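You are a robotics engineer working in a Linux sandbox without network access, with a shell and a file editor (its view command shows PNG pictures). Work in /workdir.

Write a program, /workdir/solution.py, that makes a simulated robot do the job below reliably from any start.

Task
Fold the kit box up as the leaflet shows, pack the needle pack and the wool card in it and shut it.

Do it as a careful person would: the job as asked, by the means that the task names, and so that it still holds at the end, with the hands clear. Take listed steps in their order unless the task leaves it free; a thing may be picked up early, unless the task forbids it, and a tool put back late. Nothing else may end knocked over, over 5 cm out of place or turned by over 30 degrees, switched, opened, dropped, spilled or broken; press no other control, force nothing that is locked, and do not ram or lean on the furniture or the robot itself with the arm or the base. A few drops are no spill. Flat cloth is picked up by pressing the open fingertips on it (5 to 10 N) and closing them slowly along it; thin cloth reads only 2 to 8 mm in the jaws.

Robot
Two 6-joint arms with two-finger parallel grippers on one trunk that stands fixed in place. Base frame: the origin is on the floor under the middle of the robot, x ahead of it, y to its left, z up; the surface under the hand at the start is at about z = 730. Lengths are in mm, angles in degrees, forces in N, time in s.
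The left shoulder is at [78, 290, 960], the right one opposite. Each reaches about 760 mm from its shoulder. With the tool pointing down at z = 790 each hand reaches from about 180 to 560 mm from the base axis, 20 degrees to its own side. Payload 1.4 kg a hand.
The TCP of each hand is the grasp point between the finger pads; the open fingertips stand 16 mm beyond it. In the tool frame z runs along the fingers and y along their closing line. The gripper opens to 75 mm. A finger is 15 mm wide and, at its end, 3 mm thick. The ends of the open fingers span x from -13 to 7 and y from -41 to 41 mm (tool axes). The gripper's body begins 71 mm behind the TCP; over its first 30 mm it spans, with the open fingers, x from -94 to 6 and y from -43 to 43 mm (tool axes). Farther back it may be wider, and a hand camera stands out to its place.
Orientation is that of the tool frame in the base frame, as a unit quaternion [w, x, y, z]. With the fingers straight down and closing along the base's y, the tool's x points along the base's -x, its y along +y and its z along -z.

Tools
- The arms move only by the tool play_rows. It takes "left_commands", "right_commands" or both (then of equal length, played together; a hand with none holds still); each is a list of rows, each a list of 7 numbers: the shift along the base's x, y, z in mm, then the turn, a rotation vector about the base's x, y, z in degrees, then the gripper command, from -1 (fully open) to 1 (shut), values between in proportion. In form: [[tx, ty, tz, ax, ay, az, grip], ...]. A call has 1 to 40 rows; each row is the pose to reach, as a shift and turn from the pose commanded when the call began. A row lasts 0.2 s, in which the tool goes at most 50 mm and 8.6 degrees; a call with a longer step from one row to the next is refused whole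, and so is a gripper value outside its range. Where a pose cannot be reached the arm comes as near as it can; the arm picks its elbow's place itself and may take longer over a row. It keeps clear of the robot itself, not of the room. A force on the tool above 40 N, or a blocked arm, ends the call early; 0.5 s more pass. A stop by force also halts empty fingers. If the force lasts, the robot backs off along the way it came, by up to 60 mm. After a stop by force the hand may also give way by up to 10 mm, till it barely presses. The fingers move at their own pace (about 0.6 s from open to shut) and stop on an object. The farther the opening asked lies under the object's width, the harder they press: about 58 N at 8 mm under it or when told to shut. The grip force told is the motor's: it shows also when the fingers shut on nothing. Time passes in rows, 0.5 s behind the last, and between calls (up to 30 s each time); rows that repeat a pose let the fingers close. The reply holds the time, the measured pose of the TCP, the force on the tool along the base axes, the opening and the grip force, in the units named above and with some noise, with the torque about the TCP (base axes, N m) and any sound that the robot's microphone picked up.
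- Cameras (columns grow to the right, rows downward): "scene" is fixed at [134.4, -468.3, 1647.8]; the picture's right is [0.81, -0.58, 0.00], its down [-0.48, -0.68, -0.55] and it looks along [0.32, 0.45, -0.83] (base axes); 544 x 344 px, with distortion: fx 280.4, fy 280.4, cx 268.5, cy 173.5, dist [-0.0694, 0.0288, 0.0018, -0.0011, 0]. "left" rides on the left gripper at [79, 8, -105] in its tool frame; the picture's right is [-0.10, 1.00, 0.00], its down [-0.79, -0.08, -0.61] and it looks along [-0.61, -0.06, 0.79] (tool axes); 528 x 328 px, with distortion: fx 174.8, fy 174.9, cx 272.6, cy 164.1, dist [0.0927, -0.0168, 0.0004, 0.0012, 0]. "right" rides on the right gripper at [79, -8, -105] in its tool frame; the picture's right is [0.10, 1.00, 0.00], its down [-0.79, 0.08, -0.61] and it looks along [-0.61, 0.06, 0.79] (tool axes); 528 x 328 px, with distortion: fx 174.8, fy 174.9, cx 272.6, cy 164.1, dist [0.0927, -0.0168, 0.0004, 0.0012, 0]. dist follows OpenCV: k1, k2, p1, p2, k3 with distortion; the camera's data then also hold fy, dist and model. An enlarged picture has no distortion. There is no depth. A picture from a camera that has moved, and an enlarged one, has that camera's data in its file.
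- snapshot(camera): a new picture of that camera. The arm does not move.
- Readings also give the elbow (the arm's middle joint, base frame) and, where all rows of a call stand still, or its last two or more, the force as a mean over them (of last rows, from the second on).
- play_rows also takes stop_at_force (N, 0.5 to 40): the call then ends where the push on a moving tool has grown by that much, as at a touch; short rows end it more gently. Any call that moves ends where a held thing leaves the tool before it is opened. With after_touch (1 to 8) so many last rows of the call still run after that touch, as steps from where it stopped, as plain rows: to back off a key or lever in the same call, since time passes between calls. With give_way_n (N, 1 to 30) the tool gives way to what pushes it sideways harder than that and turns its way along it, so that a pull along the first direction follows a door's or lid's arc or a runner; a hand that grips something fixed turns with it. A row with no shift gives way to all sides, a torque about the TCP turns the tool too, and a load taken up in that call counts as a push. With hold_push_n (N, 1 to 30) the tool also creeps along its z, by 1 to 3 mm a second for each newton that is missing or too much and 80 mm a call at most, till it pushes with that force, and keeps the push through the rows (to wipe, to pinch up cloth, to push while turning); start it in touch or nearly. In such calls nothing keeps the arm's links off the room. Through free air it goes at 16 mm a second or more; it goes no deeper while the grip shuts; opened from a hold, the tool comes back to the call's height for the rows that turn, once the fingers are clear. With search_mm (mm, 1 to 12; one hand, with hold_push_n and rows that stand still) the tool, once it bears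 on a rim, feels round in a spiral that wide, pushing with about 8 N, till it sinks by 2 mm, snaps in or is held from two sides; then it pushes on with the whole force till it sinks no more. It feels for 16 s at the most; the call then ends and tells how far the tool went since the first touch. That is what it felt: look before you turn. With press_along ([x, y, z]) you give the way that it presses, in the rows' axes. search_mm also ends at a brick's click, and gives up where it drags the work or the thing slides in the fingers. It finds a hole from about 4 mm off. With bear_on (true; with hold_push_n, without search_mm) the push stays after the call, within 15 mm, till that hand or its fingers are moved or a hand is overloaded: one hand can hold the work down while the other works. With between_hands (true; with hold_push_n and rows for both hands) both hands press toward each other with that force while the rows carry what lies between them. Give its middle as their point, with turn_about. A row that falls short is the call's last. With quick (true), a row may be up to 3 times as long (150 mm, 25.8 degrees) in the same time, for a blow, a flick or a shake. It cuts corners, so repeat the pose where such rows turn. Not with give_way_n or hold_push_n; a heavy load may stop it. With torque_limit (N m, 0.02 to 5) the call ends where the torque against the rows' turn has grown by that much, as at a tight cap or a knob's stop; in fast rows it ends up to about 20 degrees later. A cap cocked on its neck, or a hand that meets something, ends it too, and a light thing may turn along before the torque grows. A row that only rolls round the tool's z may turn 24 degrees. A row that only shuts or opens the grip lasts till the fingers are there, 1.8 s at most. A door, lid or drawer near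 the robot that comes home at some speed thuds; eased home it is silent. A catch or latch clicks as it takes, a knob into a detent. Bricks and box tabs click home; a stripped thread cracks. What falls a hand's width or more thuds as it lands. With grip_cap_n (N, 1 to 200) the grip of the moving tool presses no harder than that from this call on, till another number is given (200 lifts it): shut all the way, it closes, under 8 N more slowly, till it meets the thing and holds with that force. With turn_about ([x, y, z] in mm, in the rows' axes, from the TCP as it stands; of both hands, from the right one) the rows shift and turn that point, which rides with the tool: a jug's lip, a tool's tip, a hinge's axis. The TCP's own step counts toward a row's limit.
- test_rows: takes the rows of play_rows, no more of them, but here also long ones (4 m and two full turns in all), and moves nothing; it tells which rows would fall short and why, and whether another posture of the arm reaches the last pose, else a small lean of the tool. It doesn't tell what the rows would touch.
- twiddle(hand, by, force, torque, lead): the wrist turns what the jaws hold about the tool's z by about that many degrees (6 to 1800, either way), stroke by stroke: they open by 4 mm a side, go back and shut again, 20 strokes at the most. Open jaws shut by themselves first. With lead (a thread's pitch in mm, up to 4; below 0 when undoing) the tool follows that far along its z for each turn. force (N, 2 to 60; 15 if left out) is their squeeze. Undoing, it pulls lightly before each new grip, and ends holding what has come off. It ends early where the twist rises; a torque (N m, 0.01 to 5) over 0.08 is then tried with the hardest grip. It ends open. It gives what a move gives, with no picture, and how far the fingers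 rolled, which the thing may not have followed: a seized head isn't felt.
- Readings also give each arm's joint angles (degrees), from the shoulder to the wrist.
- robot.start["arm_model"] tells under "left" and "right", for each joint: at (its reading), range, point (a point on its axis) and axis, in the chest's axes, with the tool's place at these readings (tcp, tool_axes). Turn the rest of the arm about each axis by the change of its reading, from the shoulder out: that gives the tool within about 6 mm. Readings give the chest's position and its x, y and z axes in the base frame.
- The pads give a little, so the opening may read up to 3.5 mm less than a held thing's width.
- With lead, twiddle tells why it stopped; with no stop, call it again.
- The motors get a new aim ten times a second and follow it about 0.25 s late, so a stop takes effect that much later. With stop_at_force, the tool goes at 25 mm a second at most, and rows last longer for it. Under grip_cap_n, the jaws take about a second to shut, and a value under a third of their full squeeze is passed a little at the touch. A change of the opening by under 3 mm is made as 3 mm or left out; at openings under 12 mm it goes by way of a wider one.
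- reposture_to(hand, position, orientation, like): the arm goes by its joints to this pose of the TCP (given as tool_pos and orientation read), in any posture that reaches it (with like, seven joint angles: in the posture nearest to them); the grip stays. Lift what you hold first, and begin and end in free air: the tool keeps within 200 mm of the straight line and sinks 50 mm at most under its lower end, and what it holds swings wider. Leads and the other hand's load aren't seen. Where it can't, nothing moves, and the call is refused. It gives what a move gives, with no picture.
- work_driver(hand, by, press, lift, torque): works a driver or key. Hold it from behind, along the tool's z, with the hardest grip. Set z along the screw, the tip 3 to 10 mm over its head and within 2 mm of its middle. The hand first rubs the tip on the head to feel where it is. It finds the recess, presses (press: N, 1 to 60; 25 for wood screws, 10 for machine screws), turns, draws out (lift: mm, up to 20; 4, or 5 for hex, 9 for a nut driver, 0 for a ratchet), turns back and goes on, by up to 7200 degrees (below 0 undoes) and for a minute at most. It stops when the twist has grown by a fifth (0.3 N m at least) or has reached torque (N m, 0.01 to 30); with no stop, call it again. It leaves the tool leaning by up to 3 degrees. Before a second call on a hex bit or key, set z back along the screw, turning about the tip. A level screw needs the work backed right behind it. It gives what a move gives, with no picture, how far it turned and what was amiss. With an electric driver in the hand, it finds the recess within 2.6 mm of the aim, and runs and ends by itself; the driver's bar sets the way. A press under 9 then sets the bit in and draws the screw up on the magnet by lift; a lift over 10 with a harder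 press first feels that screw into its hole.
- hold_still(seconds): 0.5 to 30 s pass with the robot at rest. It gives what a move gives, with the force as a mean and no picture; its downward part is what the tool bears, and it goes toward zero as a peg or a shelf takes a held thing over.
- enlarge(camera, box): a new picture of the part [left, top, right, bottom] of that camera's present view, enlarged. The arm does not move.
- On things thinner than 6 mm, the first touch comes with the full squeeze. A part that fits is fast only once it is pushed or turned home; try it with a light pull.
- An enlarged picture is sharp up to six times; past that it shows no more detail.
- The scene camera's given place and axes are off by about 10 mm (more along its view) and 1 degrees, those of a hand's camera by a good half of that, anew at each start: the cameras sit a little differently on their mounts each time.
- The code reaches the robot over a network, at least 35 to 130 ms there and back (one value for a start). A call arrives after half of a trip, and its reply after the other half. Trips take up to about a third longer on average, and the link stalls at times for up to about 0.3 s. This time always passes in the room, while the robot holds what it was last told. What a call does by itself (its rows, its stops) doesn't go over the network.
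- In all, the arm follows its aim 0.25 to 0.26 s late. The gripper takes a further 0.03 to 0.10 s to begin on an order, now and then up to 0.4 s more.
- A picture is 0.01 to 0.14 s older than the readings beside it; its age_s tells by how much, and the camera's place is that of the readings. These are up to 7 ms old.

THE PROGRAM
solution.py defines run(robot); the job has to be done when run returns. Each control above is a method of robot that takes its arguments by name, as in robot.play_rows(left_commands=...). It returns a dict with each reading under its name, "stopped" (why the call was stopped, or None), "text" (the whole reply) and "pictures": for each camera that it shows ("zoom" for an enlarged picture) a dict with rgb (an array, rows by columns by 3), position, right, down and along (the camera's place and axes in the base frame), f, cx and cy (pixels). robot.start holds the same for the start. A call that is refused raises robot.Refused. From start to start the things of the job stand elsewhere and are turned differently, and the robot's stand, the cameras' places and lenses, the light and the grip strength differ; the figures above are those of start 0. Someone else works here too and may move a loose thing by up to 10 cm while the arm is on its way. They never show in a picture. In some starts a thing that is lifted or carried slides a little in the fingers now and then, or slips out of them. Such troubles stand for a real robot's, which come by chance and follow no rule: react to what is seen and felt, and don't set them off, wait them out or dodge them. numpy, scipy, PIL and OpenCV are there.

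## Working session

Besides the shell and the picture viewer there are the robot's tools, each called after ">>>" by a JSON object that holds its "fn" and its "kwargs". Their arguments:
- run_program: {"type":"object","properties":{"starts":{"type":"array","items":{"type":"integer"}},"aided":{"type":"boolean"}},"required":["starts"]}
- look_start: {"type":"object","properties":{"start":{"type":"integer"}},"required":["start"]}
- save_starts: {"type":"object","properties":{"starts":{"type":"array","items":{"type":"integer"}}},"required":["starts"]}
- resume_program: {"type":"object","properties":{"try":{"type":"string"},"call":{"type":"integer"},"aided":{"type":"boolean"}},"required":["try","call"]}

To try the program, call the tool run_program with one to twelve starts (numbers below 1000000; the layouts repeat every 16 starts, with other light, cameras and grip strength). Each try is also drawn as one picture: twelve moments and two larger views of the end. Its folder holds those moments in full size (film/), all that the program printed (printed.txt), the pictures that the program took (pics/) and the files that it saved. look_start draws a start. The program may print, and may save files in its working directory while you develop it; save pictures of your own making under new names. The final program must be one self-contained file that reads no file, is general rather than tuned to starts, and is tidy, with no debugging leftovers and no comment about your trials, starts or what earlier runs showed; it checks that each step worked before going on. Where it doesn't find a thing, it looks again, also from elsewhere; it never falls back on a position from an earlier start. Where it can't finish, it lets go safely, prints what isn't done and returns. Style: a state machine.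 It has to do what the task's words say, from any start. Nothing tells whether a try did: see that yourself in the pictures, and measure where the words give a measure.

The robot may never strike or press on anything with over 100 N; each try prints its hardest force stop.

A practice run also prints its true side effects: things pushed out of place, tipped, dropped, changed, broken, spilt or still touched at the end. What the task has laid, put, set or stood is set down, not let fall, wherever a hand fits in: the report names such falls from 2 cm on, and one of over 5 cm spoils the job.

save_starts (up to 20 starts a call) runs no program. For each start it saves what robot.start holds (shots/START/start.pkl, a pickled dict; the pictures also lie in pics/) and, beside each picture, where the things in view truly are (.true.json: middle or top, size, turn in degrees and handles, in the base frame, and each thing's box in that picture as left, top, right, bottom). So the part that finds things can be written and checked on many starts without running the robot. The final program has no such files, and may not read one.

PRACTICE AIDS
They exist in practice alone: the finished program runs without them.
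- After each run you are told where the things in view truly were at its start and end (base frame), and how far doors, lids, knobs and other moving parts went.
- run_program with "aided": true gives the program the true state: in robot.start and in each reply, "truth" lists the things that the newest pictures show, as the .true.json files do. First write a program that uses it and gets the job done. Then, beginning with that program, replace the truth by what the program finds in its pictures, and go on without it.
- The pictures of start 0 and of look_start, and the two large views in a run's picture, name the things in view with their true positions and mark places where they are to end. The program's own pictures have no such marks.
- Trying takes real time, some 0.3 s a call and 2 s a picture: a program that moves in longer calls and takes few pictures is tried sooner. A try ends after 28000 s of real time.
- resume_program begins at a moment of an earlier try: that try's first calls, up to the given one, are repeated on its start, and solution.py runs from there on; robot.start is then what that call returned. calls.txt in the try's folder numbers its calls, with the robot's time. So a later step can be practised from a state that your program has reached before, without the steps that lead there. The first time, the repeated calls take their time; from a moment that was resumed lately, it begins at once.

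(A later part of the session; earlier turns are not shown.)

```bash
cd /workdir; cat src/g_job.py
```

```text
# ---------------------------------------------------------------- the job

SLOTS = {"needle pack": 36, "wool card": -19}   # from the floor's middle toward the back wall

# state: what it achieves, how often it may run, and the creases that it works on
STATES = {
    "find_blank": ("finding the blank", 4, []),
    "calibrate": ("calibrating the arms on the blank", 4, []),
    "find_things": ("finding the needle pack and the wool card", 3, []),
    "make_room": ("making room for the blank", 8, []),
    "sides": ("folding the sides up", 24, ["left side", "right side"]),
    "ears": ("folding the ears in", 10, [name for name in CREASES if name.endswith("ear")]),
    "front_wall": ("folding the front wall up", 14, ["front wall", "inner wall"]),
    "wall_top": ("folding the wall top over", 5, ["front wall", "inner wall"]),
    "inner_wall": ("locking the inner wall", 8, ["front wall", "inner wall"]),
    "back_wall": ("folding the back wall up", 12, ["back wall", "lid", "lid flap"]),
    "lid_creases": ("folding the wings and the flap of the lid", 48, ["left lid wing", "right lid wing", "lid flap"]),
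    "pack": ("packing the box", 10, ["back wall"]),
    "shut": ("shutting the lid", 7, ["back wall", "lid"]),
    "inspect": ("tucking the wings and the flap of the lid in", 2, []),
}


def footprint(name, patch):
    """Discs (x, y, radius) that cover a thing."""
    length, width = THINGS[name][:2]
    return vec(*[(*(patch.place + t * length * heading(patch.heading))[:2], width / 2)
                 for t in np.linspace(-0.4, 0.4, 5)])


def takings(name, patch):
    """The poses that take a thing across its width, each with a mark for how upright it is."""
    width = THINGS[name][1]
    for flip, lean, roll in product((0, 180), (0, 10, 20, 30), (0, -8, 8, -16, 16)):
        side, raised = heading(patch.heading + flip), 4 + 6 * sind(lean) + 0.6 * width * abs(sind(roll))
        yield (-0.25 * lean - abs(roll), side,
               Aim(patch.place + raised * Z, turn(side * roll) @ leaning(side, lean), min(width + 24, OPEN)))


class Job(Folder):
    """The state machine. A state does one step, measures the result, and names the state to go on with."""

    def __init__(self, robot):
        super().__init__(robot)
        self.state, self.visits, self.shaken = "find_blank", Counter(), False
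        self.calibration, self.survey = None, []
        self.loose, self.packed = {}, set()

    def run(self):
        while self.state and self.visits[self.state] < STATES[self.state][1]:
            self.visits[self.state] += 1
            try:
                if self.shaken:
                    self.look_again()
                self.state, self.shaken = getattr(self, self.state)(), False
            except (Trouble, self.robot.Refused) as trouble:
                print(f"While {STATES[self.state][0]}: {trouble}.")
                self.shaken = True
                self.stand_clear()
        self.stand_clear()
        if self.state:
            print("Not done:", ", ".join(STATES[state][0] for state in list(STATES)[list(STATES).index(self.state):]))
        else:
            print("The box is folded, packed and shut.")

    def look_again(self):
        """Measure the creases that the present state works on."""
        creases = STATES[self.state][2]
        if self.state == "shut":
            self.look(self.front_hand, creases, guesses=(SHUT, GAPING))
        elif creases:
            self.look(self.front_hand if "front wall" in creases else self.lid_hand, creases)

    def stand_clear(self):
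        """Let go of the card, and take both hands out of the way."""
        for hand in HANDS:
            arm = self.arms[hand]
            try:
                if self.box and clearance(hand, Aim(*arm.pose(), arm.width, np.zeros(3)), self.box.cloud) < 30:
                    arm.rest()
                    self.let_go(hand, min(arm.width + 15, OPEN), 50)
                self.park(hand)
            except (Trouble, self.robot.Refused) as trouble:
                print(f"While standing clear: {trouble}.")

    def angle(self, name):
        return self.box.angles[name]

    def measure_table(self, views):
        self.table_edge, self.far_limit = find_table_edge(views, self.box), self.box.cloud[:, 0].max() + 25

    def find_blank(self):
        self.box, self.table_edge, views = None, -np.inf, []
        for posts in zip(LOOKOUTS[::2], LOOKOUTS[1::2]):
            views += [self.lookout(*post) for post in posts]
            self.calibration = Calibration(self.arms, find_blank(views))
            if sum(self.calibration.add(view) for view in views):
                self.calibration.solve()
                self.box, self.survey = self.calibration.box, views
                self.measure_table(views)
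                return "calibrate"
        raise Trouble("the blank is not in sight")

    def calibration_poses(self, hand, count):
        """Poses that show much of the blank and differ as much as they can in their joint angles."""
        aims = [aim for along, distance in product((-90, 50, 190), (250, 330))
                for aim in self.viewpoints(hand, self.box.place(0, along), distance)]
        aims = [aim for aim, (_, shown) in zip(aims, self.foresee(hand, Fit([], self.box), aims)) if shown > 170]
        if len(aims) < count:
            raise Trouble("the blank cannot be seen from enough sides")
        joints = vec(*[self.arms[hand].joints(aim)[0] for aim in aims])
        joints /= joints.std(0)
        chosen = [np.argmin(np.linalg.norm(joints - joints.mean(0), axis=1))]
        while len(chosen) < count:
            chosen.append(np.argmax(cdist(joints, joints[chosen]).min(1)))
        return [aims[i] for i in chosen[:1] + sorted(chosen[1:], key=lambda i: joints[i, 5])]

    def calibrate(self):
        calibration, views = self.calibration, []
        for hand in HANDS:
            self.park(other(hand))
            for index, aim in enumerate(self.calibration_poses(hand, 9)):
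                self.travel(hand, aim)
                views.append(self.picture(hand))
                if calibration.add(views[-1]) and index < 2:
                    calibration.solve()
            calibration.apexes[hand] = views[-1], find_apexes(views[-9:])
        misses = calibration.solve()
        self.box = calibration.box
        good = Counter(view.arm.hand for (view, _, _), miss in zip(calibration.sightings, misses) if miss < 4)
        if min(good[hand] for hand in HANDS) < max(6, 0.4 * len(misses) - 1):
            return "find_blank"
        self.survey += views
        self.measure_table(views)
        return "find_things"

    def find_things(self):
        for name in THINGS:
            patches = [patch for view in self.survey for patch in view.find(name) if patch.whole or patch.cut]
            patches.sort(key=lambda patch: (not patch.whole, -patch.area))
            self.locate(name, [patch.place for patch in patches[:3]])
        self.look(self.lid_hand)
        return "make_room"

    def overlook(self, spot):
        """A picture of a spot on the table, from as nearly above it as a hand gets."""
        hand = "left" if spot[1] > 0 else "right"
        self.park(other(hand))
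        aims = self.viewpoints(hand, spot, 260) or self.viewpoints(hand, spot * (0.8, 0.9, 1), 330)
        self.travel(hand, best([(-(aim.R @ GAZE)[2], aim) for aim in aims], "look at the table"))
        return self.picture(hand)

    def locate(self, name, hints):
        """Find a loose thing: first at the places hinted at, then all along the table."""
        for spot in [*hints, *[vec(x, y, TABLE) for x in (450, 560, 330) for y in (250, -250, 450, -450, 50)]]:
            for _ in range(3):
                patches = [patch for patch in self.overlook(spot).find(name) if patch.whole or patch.cut]
                if not patches:
                    break
                patch = max(patches, key=lambda patch: (patch.whole, patch.area))
                if patch.whole:
                    self.loose[name] = patch
                    return patch
                spot = patch.place
        raise Trouble(f"the {name} is not in sight")

    def space(self, at, discs=None):
        """How far the card would be from the loose things, or from other discs, if the box lay elsewhere."""
        if discs is None:
            discs = np.vstack([footprint(name, patch) for name, patch in self.loose.items()])
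        card = (self.box.rim[0] - self.box.place(0, 0)) @ turn(Z * (self.box.yaw - at.yaw)) + (at.x, at.y, 0)
        return np.min(cdist(discs[:, :2], card[:, :2]) - discs[:, 2:])

    def take_up(self, hand, name, pick):
        """Grip a thing. False if it no longer lies where it was found, or if the jaws do not hold it."""
        _, width, height, _ = THINGS[name]
        self.park(other(hand))
        self.approach(hand, pick.but((height + 12) * Z))
        if self.picture(hand).shift_of(name, self.loose[name]) > 10:
            return False
        self.move(hand, pick, stride=12)
        self.settle(hand, within=1.5)
        return self.arms[hand].miss()[0][2] > -9 and height - 6 < self.grip(hand, 0, cap=22) < width + 6

    def set_free(self, hand, name):
        arm = self.arms[hand]
        self.move(hand, arm.aim.but(width=min(max(arm.width, THINGS[name][1]) + 9, OPEN)))
        self.lift(hand, 60)

    def plan_shove(self, name, lane):
        """The hand, the grip and the shortest shift over bare table that get a thing out of the blank's lane."""
        patch, cells = self.loose[name], GRID[..., :2].reshape(-1, 2)
        discs = footprint(name, patch)
        bare = from_above(self.survey, "table") > 0.5 + 0.2 * from_above(self.survey, "open")
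        taken = cells[~bare.ravel() & (cdist(cells, discs[:, :2]).min(1) > discs[0, 2] + 55)]
        hand, farthest = "left" if patch.place[1] > 0 else "right", max(self.far_limit - 30 - max(discs[:, 0]), 0)
        for shift in sorted((vec(*step, 0) for step in product(range(-240, 241, 20), repeat=2)), key=np.linalg.norm):
            if (self.space(lane, discs + shift) > 42 and shift[0] <= farthest
                    and min(cdist(discs[:, :2] + t * shift[:2], taken).min() for t in (0.5, 1)) > discs[0, 2] + 25):
                options = [(mark, (hand, pick, shift)) for mark, _, pick in takings(name, patch)
                           if self.arms[hand].room([pick.but(way + up * Z) for way in (0, shift) for up in (0, 60)]) > 6]
                if options:
                    return best(options, f"shift the {name}")

    def make_room(self):
        sign = np.sign(self.box.back[1])
        lane = Box(np.clip(self.table_edge + 105, 385, 412), -15 * sign, 90 - 87 * sign)
        for name, patch in self.loose.items():
            plan = self.space(lane, footprint(name, patch)) < 27 and self.plan_shove(name, lane)
            if plan and self.visits["make_room"] < 6:
                hand, pick, shift = plan
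                if self.take_up(hand, name, pick):
                    self.move(hand, pick.but(shift, width=0), stride=12)
                self.set_free(hand, name)
                self.locate(name, [patch.place + shift, patch.place])
                return "make_room"
        return "sides"

    def arrange(self, *shifts, x=405, least=None):
        """Slide the box to where the hands work best, as far as the table and the loose things allow.

        That is at x, and by one of the shifts from the middle toward the lid's side; the farther from those, the
        nearer to the robot, down to the least x. True if the box was moved.
        """
        box, sign, options = self.box, np.sign(self.box.back[1]), []
        x, least = min(x, self.far_limit - 140), least or np.clip(self.table_edge + 105, 375, 412)
        for y, nearer, turned in product(range(-200, 201, 10), (0, 20, 40), (0, -7, 7, -14, 14)):
            off = min(abs(y - sign * shift) for shift in shifts)
            goal = Box(max(least, x - off / 2 - nearer), y, 90 - 87 * sign + turned, box.angles)
            cost = off + 1.5 * nearer + 8 * abs(turned) + 0.2 * abs(y - box.y) + 6 * max(0, 35 - self.space(goal))
            options.append((cost, goal))
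        for _, goal in sorted(options, key=lambda option: option[0]):
            offs = vec(goal.x - box.x, goal.y - box.y, wrapped(goal.yaw - box.yaw))
            if np.all(abs(offs) < vec(18, 40, 6) / (1 + self.shaken)):
                return False
            if min(self.space(box.toward(goal, t)) for t in np.linspace(0, 1, 9)) > min(12, self.space(box) - 1):
                (self.lead if self.angle("front wall") > 80 else self.slide)(goal)
                self.look(self.lid_hand)
                return True
        return False

    def arrange_for(self, name, *shifts):
        """Slide the box to where a flap on its far side is in reach, or one on its near side lies on the table."""
        if (self.box.middle(name) - self.box.place(0, 0)) @ self.box.away > 0:
            return self.arrange(*shifts, x=390, least=max(self.table_edge + 55, 340))
        x = np.clip(self.table_edge + 160, 400, 475)
        return self.arrange(*shifts, x=x, least=x)

    def sides(self):
        low = [name for name in self.box.pair("side") if self.angle(name) < 85]
        if not low:
            return "ears"
        name = low[0]
        if self.arrange_for(name, 120, -120):
            pass
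        elif self.angle(name) < 45:
            self.stroke(name, HANDS, [along * self.box.back for along in (-25, 0, 25)], 130)
        else:
            hand = self.sweep_side(name, 25 if self.angle(name) > 75 else 23)
            self.look(hand, [name], [ear for ear in CREASES if PANELS[ear][0] == name])
        return "sides"

    def fold_ears(self, hand, names, holding_places):
        peaks = {name: 157 + 7 * (self.angle(name) > 60) for name in names}
        ways = [self.ear_way(hand, name, peaks[name]) for name in names]
        self.travel(hand, self.above(hand, ways[0][0]))
        self.hold(other(hand), holding_places, sum(ways, []), 10)
        for name in names:
            self.fold_ear(hand, name, peaks[name])
        self.lift(other(hand), 40)
        self.look(hand, names, self.box.pair("side"))

    def ears(self):
        for hand, end, shift, holding in ((self.lid_hand, "back", 50, -140), (self.front_hand, "front", -50, 190)):
            names = [name for name in self.box.pair(f"{end} ear") if self.angle(name) < 85]
            if names:
                if not self.arrange(shift):
                    self.fold_ears(hand, names, [self.box.place(0, holding, CARD)])
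                return "ears"
        return "sides" if min(map(self.angle, self.box.pair("side"))) < 80 else "front_wall"

    def front_wall(self):
        hand = self.front_hand
        if self.angle("front wall") > 35:
            return "wall_top"
        if self.arrange(-50):
            pass
        elif self.angle("front wall") + self.angle("inner wall") > 21:
            self.pull_front(hand)
            self.look(hand, ["front wall", "inner wall"])
        else:
            self.stroke("inner wall", [hand], [-20 * self.box.away], 160, widest=6)
        return "front_wall"

    def wall_top(self):
        self.bend_wall_top(self.front_hand)
        self.look(self.front_hand, ["front wall", "inner wall"], ["wall top"])
        return "inner_wall" if self.angle("wall top") + self.angle("inner wall") > 42 else "wall_top"

    def inner_wall(self):
        hand = self.front_hand
        if self.angle("front wall") < 78:
            self.clicks = 0
        if self.clicks < 2:
            self.lock_front(hand)
            self.look(hand, ["front wall"])
        if self.angle("front wall") >= 78:
            self.press_wall_top(hand, (45, 0, -45)[self.visits["inner_wall"] % 3])
            self.look(hand, ["front wall"], [*self.box.pair("side"), *self.box.pair("back ear")])
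        if self.angle("front wall") > 83 and self.clicks >= 2:
            self.box = self.box.but(TRAY)
            return "back_wall"
        if self.angle("front wall") >= 78:
            return "inner_wall"
        self.box = self.box.but({"wall top": 48, "inner wall": 55})
        self.look(hand, ["front wall", "inner wall"])
        return "inner_wall" if self.angle("wall top") + self.angle("inner wall") > 55 else "wall_top"

    def back_wall(self):
        hand, ears = self.lid_hand, self.box.pair("back ear")
        if self.angle("back wall") > 35:
            return "lid_creases"
        sprung, flat = [name for name in ears if self.angle(name) < 82], self.angle("back wall") < 5
        if flat and self.arrange(30 if sprung else -20):
            pass
        elif flat and sprung:
            self.fold_ears(hand, sprung, [self.box.place(0, -71, 55)])
        elif flat and self.angle("lid flap") < 23:
            self.stroke("lid flap", [hand], [-15 * self.box.away], 128, widest=11)
        else:
            self.raise_lid(hand)
            self.look(hand, ["back wall", "lid flap"], ["lid"])
        return "back_wall"

    def lid_creases(self):
        """The box is rocked onto its lid for this, so that the table backs the creases."""
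        hand, wings, tipped = self.lid_hand, self.box.pair("lid wing"), self.angle("tipped")
        low = [name for name in wings if self.angle(name) < (86 if tipped else 80)]
        done = not low and self.angle("lid flap") >= (62 if tipped else 56)
        if self.angle("back wall") < 30 and not tipped:
            return "back_wall"
        if done and not tipped:
            return "pack"
        if done or not tipped:
            self.lead(self.box.but({"tipped": 1 - tipped}))
            self.look(hand, [*wings, "lid flap"] if done else [], ["lid"])
        elif low:
            if not self.arrange_for(low[0], -50):
                self.stroke(low[0], [hand], [-10 * self.box.back], 167)
        elif not self.arrange(-30):
            self.stroke("lid flap", [hand], [-15 * self.box.away], 128 + 6 * (self.angle("lid flap") > 54))
        return "lid_creases"

    def plan_transfer(self, name, patch):
        """The hand, and its poses that take a thing and set it in its slot. None if the thing is out of reach."""
        box, options = self.box, []
        shift = box.place(0, SLOTS[name], CARD) - patch.place
        for hand, (mark, side, pick) in product(HANDS, takings(name, patch)):
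            put = pick.but(shift, R=turn(Z * (bearing(-box.away) - bearing(side))) @ pick.R, width=THINGS[name][1] + 8)
            room = self.arms[hand].room([pick, pick.but(40 * Z), put, put.but(75 * Z)])
            if room > 2:
                space = min(clearance(hand, aim, box.standing) for aim in (pick, put, put.but(75 * Z)))
                options.append((2 * min(room, 12) + 1.5 * min(space, 4) + mark, (hand, pick, put)))
        return best(options, f"put the {name} in") if options else None

    def draw_near(self, name, patch):
        """Bear on the top of a thing with a fingertip, and drag it toward where the hand works best."""
        hand, options = "left" if patch.place[1] > 0 else "right", []
        way = unit((arm_foot(hand) + 380 * X - patch.place) * (1, 1, 0))
        _, _, height, length = THINGS[name]
        for along, lean in product(np.linspace(-0.38, 0.38, 5), (0, 15, 30, 45)):
            top = patch.place + along * length * heading(patch.heading) + height * Z
            R = leaning(unit((arm_foot(hand) - top) * (1, 1, 0)), lean)
            aim = Aim(top, R, 0, fingertip(R, X, 0, lean))
            room = self.arms[hand].room([aim.but(force=-8 * Z), aim.but(40 * Z), aim.but(70 * way)])
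            if room > 3:
                options.append((min(room, 20) - 0.1 * lean - 20 * abs(along), aim))
        aim = best(options, f"reach the {name}")
        self.park(other(hand))
        self.press(hand, aim, 8)
        self.move(hand, aim.but(70 * way, force=3 * way - 8 * Z), stride=10)
        self.arms[hand].rest()
        self.lift(hand)

    def transfer(self, name, hand, pick, put):
        """Put a thing in its slot, or back where it lay if the way is barred."""
        if self.take_up(hand, name, pick):
            self.carrying = [vec(*pick.R.T @ (vec(x, y, TABLE + 12) - pick.tcp), radius)
                             for x, y, radius in footprint(name, self.loose[name])]
            try:
                self.approach(hand, self.above(hand, put.but(width=0)), within=1.5)
                self.move(hand, put.but(10 * Z, width=0), put.but(-2 * Z, width=0), stride=12)
            except Trouble:
                if self.arms[hand].width > THINGS[name][2] - 6:
                    self.travel(hand, pick.but(width=0))
            finally:
                self.carrying = []
        self.set_free(hand, name)
        self.look(hand)

    def lies_inside(self, name):
        """Whether a thing lies on the floor of the box, clear of where the wings and the flap of the lid go."""
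        box, (length, width) = self.box, THINGS[name][:2]
        for patch in self.overlook(box.place(0, SLOTS[name])).find(name, TABLE + CARD):
            corners = vec(*product((-length / 2, length / 2), (-width / 2, width / 2), [0]))
            corners = corners @ turn(Z * patch.heading).T + patch.place - box.place(0, 0)
            if np.all(abs(corners @ box.away) < 84) and np.all(abs(corners @ box.back - 8) < 73):
                return True
        return False

    def pack(self):
        missing = [name for name in SLOTS if name not in self.packed]
        if self.angle("tipped"):
            return "lid_creases"
        if not missing:
            return "shut"
        name = missing[0]
        patch = self.locate(name, [self.loose[name].place, self.box.place(0, SLOTS[name])])
        plan = self.plan_transfer(name, patch)
        if plan:
            self.transfer(name, *plan)
            if self.lies_inside(name):
                self.packed.add(name)
        else:
            self.draw_near(name, patch)
        return "pack"

    def shut(self):
        gape = 180 - self.angle("back wall") - self.angle("lid")
        if self.angle("back wall") > 82 and gape < 2 + self.visits["shut"]:
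            return "inspect"
        if gape < 20:
            self.press_lid(self.lid_hand)
        else:
            self.shut_lid(self.lid_hand)
        self.look_again()
        return "shut"

    def inspect(self):
        tucked = [*self.box.pair("lid wing"), "lid flap"]
        self.look(self.lid_hand, guesses=[{name: 10} for name in tucked])
        return None if min(map(self.angle, tucked)) > 50 else "inspect"


def run(robot):
    Job(robot).run()
```

```bash
cd /workdir; cat src/f_fold.py
```

```text
# ---------------------------------------------------------------- handling the card

def astride(crease, roll, tilt, camera_side):
    """The tool with its jaws across a crease, leant out over the flap by roll and along the crease by tilt."""
    along = np.cross(Z, crease.out)
    return turn(along * roll) @ leaning(along * np.sign(along @ camera_side), tilt)


class Stroke:
    """One finger stands on the card inside a crease; the other takes the flap's edge and rolls it over.

    A low flap only comes up part of the way. A high one is then squeezed on to the peak angle.
    """

    def __init__(self, flap, side, tilt, roll, peak, widest, load):
        length, start = flap.length, max(flap.angle, 0)
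        low = start < 18
        self.flap, self.side, self.tilt, self.load, self.cap = flap, side, tilt, load, 15 if low else 13
        self.foot = min(length, (64 if start < 25 else 61) - length * cosd(max(0, start - 3)), 10 + start, widest)
        self.roll = roll = min(roll, asind((length - 9) / self.foot))
        first, squeeze, self.way = -3 if low else 0, 14 if low else 9, []
        for angle in np.linspace(first, roll, int((roll - first) / 7) + 2):
            rise = min(length, length * sind(start) + self.foot * sind(angle))
            span = np.sqrt(length ** 2 - rise ** 2) + self.foot * cosd(angle) + 1.5
            self.way.append(self.stand(angle, span).but(width=span - squeeze))
        self.opened = self.stand(first, min(OPEN, self.way[0].width + squeeze + 13))
        bearing_on = [self.opened]
        if low:
            self.opened, self.way[0] = (aim.about(aim.point * (1, 0, 1)) for aim in (self.opened, self.way[0]))
            touching = self.way[0].but(width=self.way[0].width + squeeze)
            bearing_on = [self.opened.but(force=-load / 2 * Z), touching.but(force=-load / 2 * Z), touching]
        self.landing = [[self.opened.but(-3 * Z, force=(0, 0, 0)), self.opened.but(force=-load / 3 * Z)],
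                        *[[aim] for aim in bearing_on]]
        self.released = self.stand(roll, OPEN)
        self.clear = self.stand(min(roll, 25), OPEN).but(55 * Z, force=(0, 0, 0))
        self.peak, self.closing = roll + asind(rise / length), []
        if rise > length * sind(55):
            self.peak = min(peak, roll + 94 + asind((self.foot * cosd(roll) - 2.4) / length))
            last = (self.foot * sind(self.peak) + 1.5 + 3 * sind(roll) * cosd(self.peak)) / sind(self.peak - roll)
            self.closing = [self.stand(roll, width) for width in np.linspace(self.way[-1].width, last, 3)[1:]]

    def stand(self, roll, width):
        R, inward = astride(self.flap, -roll, self.tilt, self.side), -self.flap.out
        return Aim(self.flap.point + self.foot * inward + (CARD / 2 + 3 * sind(max(roll, 0))) * Z, R, width,
                   fingertip(R, inward, width, self.tilt), -self.load * Z)


def sweeping(flap, R, angle, moment):
    """The back of the shut fingers on a standing flap: on its edge till it is upright, and then on its face."""
    point, radius = fingertip(R, -flap.out, 7), flap.length - 11
    if angle < 90:
        point, radius = fingertip(R, -flap.out, 10) - 11 * Z, flap.length
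    return Aim(flap.face(angle, radius), R, 0, point, moment / radius * flap.normal(angle))


def along_flap(flap, side, slope, tilt, depth):
    """The shut fingers on a flap of this slope, so deep from its edge."""
    return Aim(flap.at(slope, flap.length - depth), astride(flap, 90 - slope, tilt, side), 0)


def lid_way(box, goal, depth, push):
    """Holding the flap of the lid, take the back wall from one angle to another."""
    way = []
    for stage in (box.toward(goal, share) for share in np.linspace(0, 1, 9)[1:]):
        flap, lid = stage.flap("lid flap", -15 * stage.away), stage.flap("lid")
        aim = along_flap(flap, -stage.away, np.clip(flap.angle, 58, 90), 15, depth)
        way.append(aim.but(force=push * lid.normal(lid.angle)))
    return way


def side_grip(box, facing, lean):
    """The shut fingers on the near side of the tray, leant toward its front."""
    side, back = box.crease(box.pair("side")[1]), box.frames["floor"][0][:, 1]
    along = back * sind(lean) - side.radial(side.angle) * cosd(lean)
    return Aim(side.at(side.angle, 30), tool_axes(along, facing * back), 0)


def pull_way(box, shift, depth, slope):
    """Holding the inner wall, draw the front wall up against the ears."""
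    way, start = [], box.angles["front wall"]
    for t in np.linspace(0, 1, 13)[1:]:
        angle = start + (90 - start) * t
        folded = box.but({"front wall": angle})
        inner, wall = folded.flap("inner wall", shift), folded.flap("front wall")
        R = astride(inner, (90 - slope) * (1 - t) - 10 * t, 0, -box.away)
        way.append(Aim(inner.point, R, 0, TIP + (inner.length - depth) * Z,
                       (0.5 + 4.3 * t) * wall.normal(angle) - 3.5 * (1 - t) * wall.radial(angle)))
    return way


def carry_way(box, shift):
    """With one open finger, bring the front wall upright and the inner wall over the ears."""
    rest, top, inner = (box.angles[name] for name in FRONT)
    way = []
    for wall, more_top, more_inner, push in ((rest, 0, 0, 0), (65, 3, 2, 1), (78, 8, 4, 2), (88, 15, 8, 2.5),
                                             (88, 25, 15, 3), (88, 41, 25, 3.5), (88, 90, 90, 4)):
        angles = wall, min(top + more_top, 92), min(inner + more_inner, max(inner, 50))
        flap = box.but(dict(zip(FRONT, angles))).flap("inner wall", shift)
        R = astride(flap, 40, 0, -box.away)
        way.append(Aim(flap.face(flap.angle, 28), R, 46, fingertip(R, box.back, 48), push * flap.normal(flap.angle)))
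    return way


def lid_push(box, back_wall, lid, push=0.0, pull=0.0):
    """The shut fingertips on the outside of the lid, at these angles of the back wall and of the lid."""
    flap = box.but({"back wall": back_wall, "lid": lid}).flap("lid")
    R = astride(flap, max(114 - flap.angle, 15), 0, -box.away)
    return Aim(flap.face(flap.angle, 65), R, 0, fingertip(R, -flap.out, 5),
               push * flap.normal(flap.angle) + pull * flap.radial(flap.angle))


def cup(box, lean, depth=None, out=0.0, force=(0, 0, 0), width=13):
    """The jaws astride the top of the front wall, so that the inner finger is a ramp for the lid's flap."""
    R, depth = leaning(-box.away, lean, -box.back), depth or width * sind(lean)
    return Aim(box.place(0, -78 - out, 54 - depth), R, width, fingertip(R, -box.back, width), force)


class Folder(Mover):
    """The handgrips that fold the box. Each leaves in the model the angles that it should have made."""

    stopped_strokes = 0   # in a row

    @property
    def lid_hand(self):
        return "left" if self.box.back[1] > 0 else "right"

    @property
    def front_hand(self):
        return other(self.lid_hand)

    def press(self, hand, aim, force, yielding=False):
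        """Come down on the card and bear on it."""
        self.travel(hand, aim.but(8 * Z), yielding)
        self.settle(hand, within=2)
        self.move(hand, aim.but(-3 * Z), aim.but(force=-force * Z), stride=6)

    def hold(self, hand, places, work, force):
        """Hold the box down at one of these places, as far as may be from the other hand's work."""
        arm, busy, options = self.arms[hand], np.vstack([bulk(other(hand), aim) for aim in work]), []
        for place, side, lean in product(places, range(-90, 91, 30), (0, 15, 30, 42)):
            R = leaning(heading(bearing(arm_foot(hand) - place) + side), lean)
            aim = Aim(place, R, 0, fingertip(R, X, 0, lean))
            loaded = aim.but(force=-force * Z)
            room = arm.room([loaded, aim.but(80 * Z)])
            if room > 3:
                walls = self.box.standing[self.box.standing[:, 2] > place[2] + 6]
                options.append((min(gap(bulk(hand, aim), busy), 60) + 0.3 * min(room, 30)
                                + 3 * min(clearance(hand, aim, walls), 8) - 0.1 * lean - 3 * arm.bearable(loaded)[2], aim))
        self.press(hand, best(options, "hold the box down"), force, yielding=True)

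    def work(self, hand, *aims, stride=10, swing=6, **options):
        """Move one hand while the other, which holds the box down, takes up its push."""
        hold, path = self.arms[other(hand)].aim, self.arms[hand].path(aims, stride, swing)
        counter = [hold.but(force=(*-0.7 * aim.force[:2], hold.force[2])) for aim in path]
        self.move_both({hand: path, other(hand): counter}, stride=50, swing=9, **options)

    def slide(self, goal, load=14):
        """Bear on the card with both hands, and slide it to another place. The fingers slip by about a tenth."""
        stages, ways = [self.box.toward(goal, share) for share in np.linspace(0, 1.12, 5)], {}
        front = (-30, 0, 25) if self.box.angles["front wall"] > 10 else (-130, -90, -50, -10)
        for hand, spots in ((self.front_hand, front), (self.lid_hand, (230, 195, 160))):
            options = []
            for spot, across, side, lean in product(spots, (0, -35), range(-90, 91, 30), (0, 15, 30)):
                places = [box.place(across, spot, CARD) for box in stages]
                R = leaning(heading(bearing(arm_foot(hand) - places[2]) + side), lean)
                way = [Aim(place, R, 0, fingertip(R, X, 0, lean)) for place in places]
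                room = self.arms[hand].room([aim.but(lift * Z) for aim in way[::2] for lift in (-20, 60)])
                if room > 3:
                    free = min(clearance(hand, aim, box.standing) for aim, box in zip(way[::2], stages[::2]))
                    apart = [gap(bulk(hand, a), bulk(other(hand), b)) for a, b in zip(way, ways.get(other(hand), ()))]
                    options.append((min(room, 25) + 3 * min(free, 8) + min([50, *apart]) + 0.1 * abs(spot - 80)
                                    + 0.2 * across - 0.05 * abs(side) - 0.1 * lean, way))
            ways[hand] = best(options, "slide the box")
        for hand, way in ways.items():
            self.press(hand, way[0], load)
        pull = {hand: 0.3 * load * unit(way[-1].place - way[0].place + 1e-3 * X) for hand, way in ways.items()}
        self.move_both({hand: [aim.but(force=pull[hand] - load * Z) for aim in way[1:]] for hand, way in ways.items()},
                       stride=10)
        for _ in range(4):
            lags = {hand: (way[-1].place - self.arms[hand].place(way[-1].point)) * (1, 1, 0)
                    for hand, way in ways.items()}
            if all(lags[hand] @ unit(pull[hand]) < 4 for hand in HANDS):
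                break
            for hand, lag in lags.items():
                pull[hand] += lag / max(8, np.linalg.norm(lag) / 1.2)
            self.move_both({hand: [way[-1].but(force=pull[hand] - load * Z)] for hand, way in ways.items()})
        for arm in self.arms.values():
            arm.rest()
        self.move_both({hand: [arm.aim, arm.aim.but(20 * Z)] for hand, arm in self.arms.items()})
        self.box = goal

    def plan_stroke(self, name, hands, spots, peak, widest):
        """The hand and the stroke that fold a crease farthest within the arms' limits; lighter after a stopped one."""
        options, press = [], 23 - 2.5 * (self.stopped_strokes % 3)
        for spot in spots:
            flap = self.box.flap(name, spot)
            along = np.cross(Z, flap.out)
            others = self.box.standing[np.linalg.norm(np.cross(self.box.standing - flap.point, along), axis=1) > 83]
            rolls = (45, 39, 33, 28) if flap.angle >= 27 else (33, 28)
            for hand, facing, tilt, roll in product(hands, (1, -1), (0, 15, 28), rolls):
                arm, stroke = self.arms[hand], Stroke(flap, facing * along, tilt, roll, peak, widest, press)
                loaded = [stroke.opened, stroke.way[len(stroke.way) // 2], stroke.way[-1], stroke.released]
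                free = [stroke.opened.but(55 * Z, force=(0, 0, 0)), stroke.clear]
                if stroke.closing and stroke.roll > peak - 95:
                    continue
                if min(arm.joints(aim)[1] for aim in loaded + free) > 0:
                    room, load = arm.room(loaded + free), min(-arm.bearable(aim)[2] for aim in loaded)
                    free_way = min(clearance(hand, aim, others) for aim in (stroke.opened, stroke.released))
                    options.append((8 * min(room, 4) + 0.1 * min(room, 20) + stroke.roll + 0.5 * stroke.peak
                                    - 0.2 * tilt + 2 * load + 2 * min(free_way, 5), (hand, stroke)))
        return best(options, f"fold the {name}")

    def roll_over(self, hand, stroke):
        """The loaded part of a stroke: from just above the card till the jaws are open again."""
        for aims in stroke.landing:
            self.move(hand, *aims, stride=9, grip_cap_n=stroke.cap)
        for first in range(-1, len(stroke.way), 2):
            self.move(hand, *stroke.way[max(first, 0):first + 2], swing=2.5, grip_cap_n=stroke.cap)
        for aim in stroke.closing:
            self.move(hand, aim, swing=8, grip_cap_n=24)
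        self.wait(3 if stroke.closing else 1)
        for load in (0.55 * stroke.load, 2):
            self.move(hand, stroke.released.but(force=-load * Z))

    def stroke(self, name, hands, spots, peak, widest=np.inf):
        """Fold a level crease by one stroke, and measure it."""
        hand, stroke = self.plan_stroke(name, hands, spots, peak, widest)
        self.park(other(hand))
        self.approach(hand, stroke.opened.but(6 * Z, force=(0, 0, 0)), within=1.2)
        self.stopped_strokes += 1
        try:
            self.roll_over(hand, stroke)
        finally:
            self.move(hand, stroke.released.but(8 * Z, force=(0, 0, 0)))
            self.move(hand, stroke.clear)
        self.stopped_strokes, before = 0, self.box.angles[name]
        self.box = self.box.but({name: max(before, springback(stroke.peak))})
        self.look(hand, [name], guesses=[{name: before}] if stroke.closing else [])

    def sweep_side(self, name, force):
        """Turn a half raised side over onto the floor and press it there, so that it springs back upright."""
        box, options = self.box, []
        for hand, along, facing, tilt in product(HANDS, (-25, 0, 25), (1, -1), (0, 12, 24)):
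            arm, flap = self.arms[hand], box.flap(name, along * box.back)
            R = astride(flap, 0, tilt, facing * box.back)
            way = [sweeping(flap, R, angle, min(4 * (angle - flap.angle), 35 + 1.65 * angle))
                   for angle in np.linspace(flap.angle, 140, 14)]
            before = way[0].but(14 * flap.out)
            pressed = sweeping(flap, R, 148, 0).but(force=-force * (Z + 0.22 * flap.out))
            if min(arm.joints(aim)[1] for aim in (before.but(50 * Z), pressed)) > 3:
                score = min(arm.room([before, *way[::4], pressed]), 12) - 3 * arm.bearable(pressed)[2] - 0.3 * tilt
                options.append((score + 0.05 * along * (1 if hand == self.lid_hand else -1),
                                (hand, flap, before, way, pressed)))
        hand, flap, before, way, pressed = best(options, f"fold the {name}")
        self.travel(hand, self.above(hand, before))
        self.hold(other(hand), [box.place(0, -150 if hand == self.lid_hand else 160, CARD)], way[::4], 12)
        self.approach(hand, before)
        for part in (way[:5], way[5:10], way[10:], [pressed]):
            self.move(hand, *part, stride=10)
        self.wait(4)
        self.box = box.but({name: 90, **{ear: -22 for ear in CREASES if PANELS[ear][0] == name}})
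        back = [sweeping(flap, before.R, angle, 3 * (angle - 88)) for angle in (140, 125, 110, 95, 88)]
        self.move(hand, *back, back[-1].but(14 * flap.out), stride=15)
        self.lift(hand, 40)
        self.lift(other(hand), 40)
        return hand

    def ear_way(self, hand, name, peak):
        """The poses that take an ear from above and turn it in, with the camera on the side that suits the arm."""
        side, start = PANELS[name][0], self.box.angles[name]
        box = self.box.but({side: np.clip(self.box.angles[side], 80, 89)})
        crease, axis = box.crease(name), box.crease(side).radial(box.angles[side])
        options = []
        for ahead, (facing, radius) in product(range(0, 61, 10), ((-1, 43), (1, 47))):
            way = [Aim(crease.at(angle, radius) + 6 * axis, tool_axes(-axis, facing * crease.radial(angle)), 0)
                   for angle in np.linspace(start + ahead, peak, 16)]
            aside = max(0, crease.length * sind(ahead) - 22)
            way.insert(0, way[0].but(-aside * crease.normal(start + ahead), width=min(40 + ahead, OPEN)))
            options.append((min(self.arms[hand].room(way), 4), way))
        return best(options, f"fold the {name}")

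    def fold_ear(self, hand, name, peak):
        way = self.ear_way(hand, name, peak)
        self.approach(hand, way[0].but(-28 * way[0].R[:, 2]))
        self.move(hand, way[0], stride=14)
        self.move(hand, way[1].but(width=12))
        if self.grip(hand, 0, cap=30) > 1:
            self.move(hand, *way[1:], swing=8)
            self.wait(5)
            turned = [np.linalg.norm(rotvec(aim.R @ way[-1].R.T)) for aim in way]
            self.move(hand, *[aim for aim, angle in zip(way[:0:-1], turned[:0:-1]) if angle < 68], swing=8)
            self.box = self.box.but({name: springback(peak)})
        self.let_go(hand, 20, 35)

    def take_flap(self, hand, flap, slope, tilt, *holding):
        """Take a lifted flap by its faces while the other hand holds the box. Gives how deep the jaws hold it, or 0."""
        arm, side = self.arms[hand], -self.box.away
        edge, along = flap.face(flap.angle, flap.length), flap.radial(slope)
        spare = 7 if edge[2] < TABLE + 35 else 12
        overlap = min(max(20 - flap.length + (edge - flap.point) @ along, 15),
                      (edge[2] - TABLE - 10 * cosd(slope)) / sind(slope))
        width = overlap * np.tan(np.radians(slope - flap.angle)) + 2 * spare + 7
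        first = along_flap(flap, side, slope, tilt, 0).but(
            place=edge - overlap * along + (width / 2 - spare) * flap.normal(slope), width=width)
        before = first.but((overlap + 8) * along)
        self.travel(hand, self.above(hand, before))
        self.hold(other(hand), *holding)
        self.approach(hand, before)
        self.move(hand, first, stride=12)
        self.settle(hand, within=2.5)
        if self.grip(hand, 0, cap=20) <= 1:
            return 0
        depth = overlap
        if arm.width < 5:
            depth = np.clip(flap.length - (arm.place()[2] - flap.point[2]) / sind(slope), overlap - 4, overlap + 12)
        self.move(hand, along_flap(flap, side, slope, tilt, depth), stride=10, grip_cap_n=200)
        return depth

    def pull_front(self, hand):
        """Take the lifted inner wall, and with it bend the front wall up."""
        box, shift = self.box, -20 * self.box.away
        flap, places = box.flap("inner wall", shift), [box.place(x, 45, CARD) for x in (-15, 0, 15)]
        slope = min(flap.angle + 30, 90)
        depth = self.take_flap(hand, flap, slope, 0, places, pull_way(box, shift, 20, slope), 15)
        if depth:
            way = pull_way(box, shift, depth, slope)
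            for part in (way[:4], way[4:8], way[8:]):
                self.move(hand, *part, stride=12)
            self.wait(4)
            self.move(hand, *[aim.but(force=aim.force * k) for aim, k in zip(way[10:5:-1], (0.7, 0.5, 0.3, 0.1, 0))])
            self.box = box.but({"front wall": 49, "inner wall": 26})
        self.let_go(hand, 36)
        self.lift(other(hand), 70)

    def bend_wall_top(self, hand):
        """Clamp the inner wall and the wall top together, and bend the crease below them.

        A clamp that has caught the front wall too is dragged along by it, and is then set again less deep.
        """
        box, arm = self.box, self.arms[hand]
        wall, slope = box.flap("front wall", -5 * box.away), box.angles["front wall"] + box.angles["wall top"]
        slope += 0.87 * box.angles["inner wall"]
        angles = np.linspace(slope, wall.angle + 81, 4)[1:]

        def clamp(angle, short, width=0, down=0):
            R = astride(wall, 90 - angle, 15, -box.away)
            return Aim(wall.at(wall.angle, wall.length), R, width, TIP + short * Z, -down * Z)

        def bends(short):
            for angle in angles:
                self.move(hand, clamp(angle, short, down=4))
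                if -arm.miss()[0] @ box.back > 13:
                    return False
            return True

        before = clamp(slope, 0, 28).but(66 * wall.radial(slope))
        self.travel(hand, self.above(hand, before))
        self.hold(other(hand), [box.place(0, 170, CARD)], [clamp(angle, 0) for angle in angles], 15)
        self.approach(hand, before)
        for short in (0, 2.5, 5, 7.5):
            self.move(hand, clamp(slope, short, 28), stride=15)
            self.settle(hand, within=1.2)
            if self.grip(hand, 0, cap=40) < 1:
                break
            if bends(short):
                self.wait(2)
                self.move(hand, clamp(wall.angle + 51, short, down=1))
                self.box = box.but({"front wall": wall.angle - 7, "wall top": 41, "inner wall": 16})
                break
            self.move(hand, clamp(slope + 10, short))
            self.grip(hand, 28)
        self.let_go(hand, 26, 65)
        self.lift(other(hand), 40)

    def lock_front(self, hand):
        """Carry the inner wall over the ears, squeeze it against the front wall, and drag it down till its tabs click.

        Where the tabs stick short of their slots, the jaws take it again lower down; where they stay out, higher up.
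        """
        box, shift = self.box, -20 * self.box.away
        wall = box.flap("front wall", shift)

        def squeeze(height, width, lean=0, push=0.0, down=0.0):
            R = astride(wall, lean, 0, -box.away)
            return Aim(wall.face(90, height - CARD / 2), R, width, fingertip(R, -box.back, width),
                       push * box.back - down * Z)

        way, steps = [squeeze(20, 40)], [(20, 17, 0, 1, 0)]
        if wall.angle < 78:
            way = carry_way(box, shift)
            steps = [(32, 50, 28, 4.5, 1.5), (30, 47, 15, 4.5, 1.8), (24, 43, 4, 4, 2.5), (17, 37, 0, 3, 3.5),
                     (12, 29, 0, 2, 4), (11, 20, 0, 2, 3)]
        before = way[0].but(-15 * box.back)
        self.travel(hand, self.above(hand, before))
        self.hold(other(hand), [box.place(x, 50, CARD) for x in (-15, 0, 15)], [*way, squeeze(12, 20)], 16)
        self.approach(hand, before)
        for aim in way:
            self.work(hand, aim)
        for _ in range(4):
            for step in steps:
                self.work(hand, squeeze(*step), grip_cap_n=25)
            self.work(hand, squeeze(steps[-1][0], 10, push=1, down=1).but(width=0), grip_cap_n=200)
            self.wait(1)
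            for cap in (200, 5):
                self.work(hand, squeeze(7, 10, push=1, down=9).but(width=0), grip_cap_n=cap)
            self.wait(1)
            self.work(hand, squeeze(11, 10, push=1).but(width=0))
            if self.clicks >= 2:
                break
            steps = [(14, 34, 0, 2.5, 0), (7, 34, 0, 2.5, 2.5), (7, 22, 0, 2, 2.5)]
            if self.arms[hand].width < 11.5:
                steps = [(10, 17, 0, 1, 0), (25, 17, 0, 1, 0)]
        self.work(hand, squeeze(11, 10).but(width=30), grip_cap_n=200)
        self.box = box.but(LOCKED)
        self.let_go(hand, 30, 65)
        self.lift(other(hand), 70)

    def press_wall_top(self, hand, across):
        """Push the tabs of the inner wall home in their slots."""
        self.box = self.box.but(LOCKED)
        self.press(hand, Aim(self.box.place(across, -70, 56), leaning(-self.box.back, 0), 0), 27)
        self.wait(1)
        self.lift(hand)

    def raise_lid(self, hand):
        """Take the lid by its lifted flap, and with it bend the back wall upright."""
        box, upright = self.box, self.box.but({"back wall": 91, "lid": 9})
        flap, places = box.flap("lid flap", -15 * box.away), [box.place(x, -10, CARD) for x in (-15, 0, 15)]
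        depth = self.take_flap(hand, flap, max(flap.angle, 58), 15, places, lid_way(box, upright, 20, 0), 12)
        if depth:
            self.move(hand, *lid_way(box, upright, depth, 1.2), stride=20)
            self.wait(4)
            self.box = box.but({"back wall": 42, "lid flap": box.angles["lid flap"] - 12})
            self.move(hand, *lid_way(upright, self.box, depth, 0), stride=20)
        self.let_go(hand, 36)
        self.lift(other(hand), 70)

    def lead(self, goal):
        """Take the locked tray by its near side, and draw it along, or rock it onto its lid or back."""
        eased, options = goal.but({"tipped": 0.9 * goal.angles["tipped"]}), []
        for hand, facing, lean in product(HANDS, (1, -1), (0, 15, 30)):
            way = [side_grip(self.box.toward(eased, share), facing, lean) for share in np.linspace(0, 1, 5)]
            before, after = (aim.but(-40 * aim.R[:, 2], width=30) for aim in (way[0], way[-1]))
            room = self.arms[hand].room([before, *way, after])
            if room > 3:
                options.append((min(room, 25) - 0.1 * lean, (hand, before, way)))
        hand, before, way = best(options, "take the tray by its side")
        self.park(other(hand))
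        self.approach(hand, before, within=3)
        self.move(hand, way[0].but(width=30), stride=14)
        if self.grip(hand, 0, cap=25) > 1:
            self.move(hand, *[aim.but(force=-Z) for aim in way[1:]], stride=12, swing=4)
            self.box = goal
        self.let_go(hand, 30, 40)

    def shut_lid(self, hand):
        """Push the lid over while the other hand holds the front wall and leads the flap in behind it."""
        box, guide = self.box, other(hand)
        rest, lid = box.angles["back wall"] + 4, box.angles["lid"]
        first = lid_push(box, rest, lid)

        def step(aim, lean, down):
            counter = 1.2 * box.back - down * Z - 0.8 * aim.force * (1, 1, 0)
            self.move_both({hand: [aim], guide: [cup(box, lean, force=counter)]}, stride=12)

        self.travel(hand, first.but(30 * box.back - 70 * first.R[:, 2]))
        self.move(hand, first.but(30 * box.back))
        self.travel(guide, cup(box, 42, 5.7, 12))
        self.settle(guide, hand, within=1.2)
        self.move(guide, cup(box, 42, 5.7, -2.5), stride=8, grip_cap_n=200)
        self.move(guide, cup(box, 42, 10, -2))
        self.move(guide, cup(box, 42, force=1.2 * box.back - 10 * Z))
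        self.move(hand, first)
        for wall, angle, push, pull, lean, down in (
                (62, 3, 0.7, 0, 42, 10), (88, 12, 1.9, 0, 42, 10), (90, 25, 2, 0.6, 42, 10), (90, 38, 2, 1.1, 42, 10),
                (90, 50, 2.2, 1.2, 42, 7), (90, 62, 2.6, 1.2, 42, 7), (90, 63, 3.5, 1, 32, 5), (90, 66, 7, 1, 20, 4),
                (90, 72, 13, 0, 20, 3), (90, 78, 13, -1, 23, 2), (90, 82, 11, -1, 28, 2), (90, 84, 6, -1, 47, 0)):
            step(lid_push(box, max(wall, rest), max(angle, lid), push, pull), lean, down)
        ramp = self.arms[guide].aim
        self.move(guide, ramp.but(-35 * ramp.R[:, 2], force=(0, 0, 0)))
        self.move(hand, lid_push(box, 90, 89, 6))
        self.wait(2)
        self.box = box.but(SHUT)
        self.lift(hand, 50)

    def press_lid(self, hand):
        self.approach(hand, lid_push(self.box, self.box.angles["back wall"], self.box.angles["lid"] - 8))
        self.move(hand, lid_push(self.box, 90, 89, 10))
        self.wait(2)
        self.box = self.box.but(SHUT)
        self.lift(hand, 50)
```

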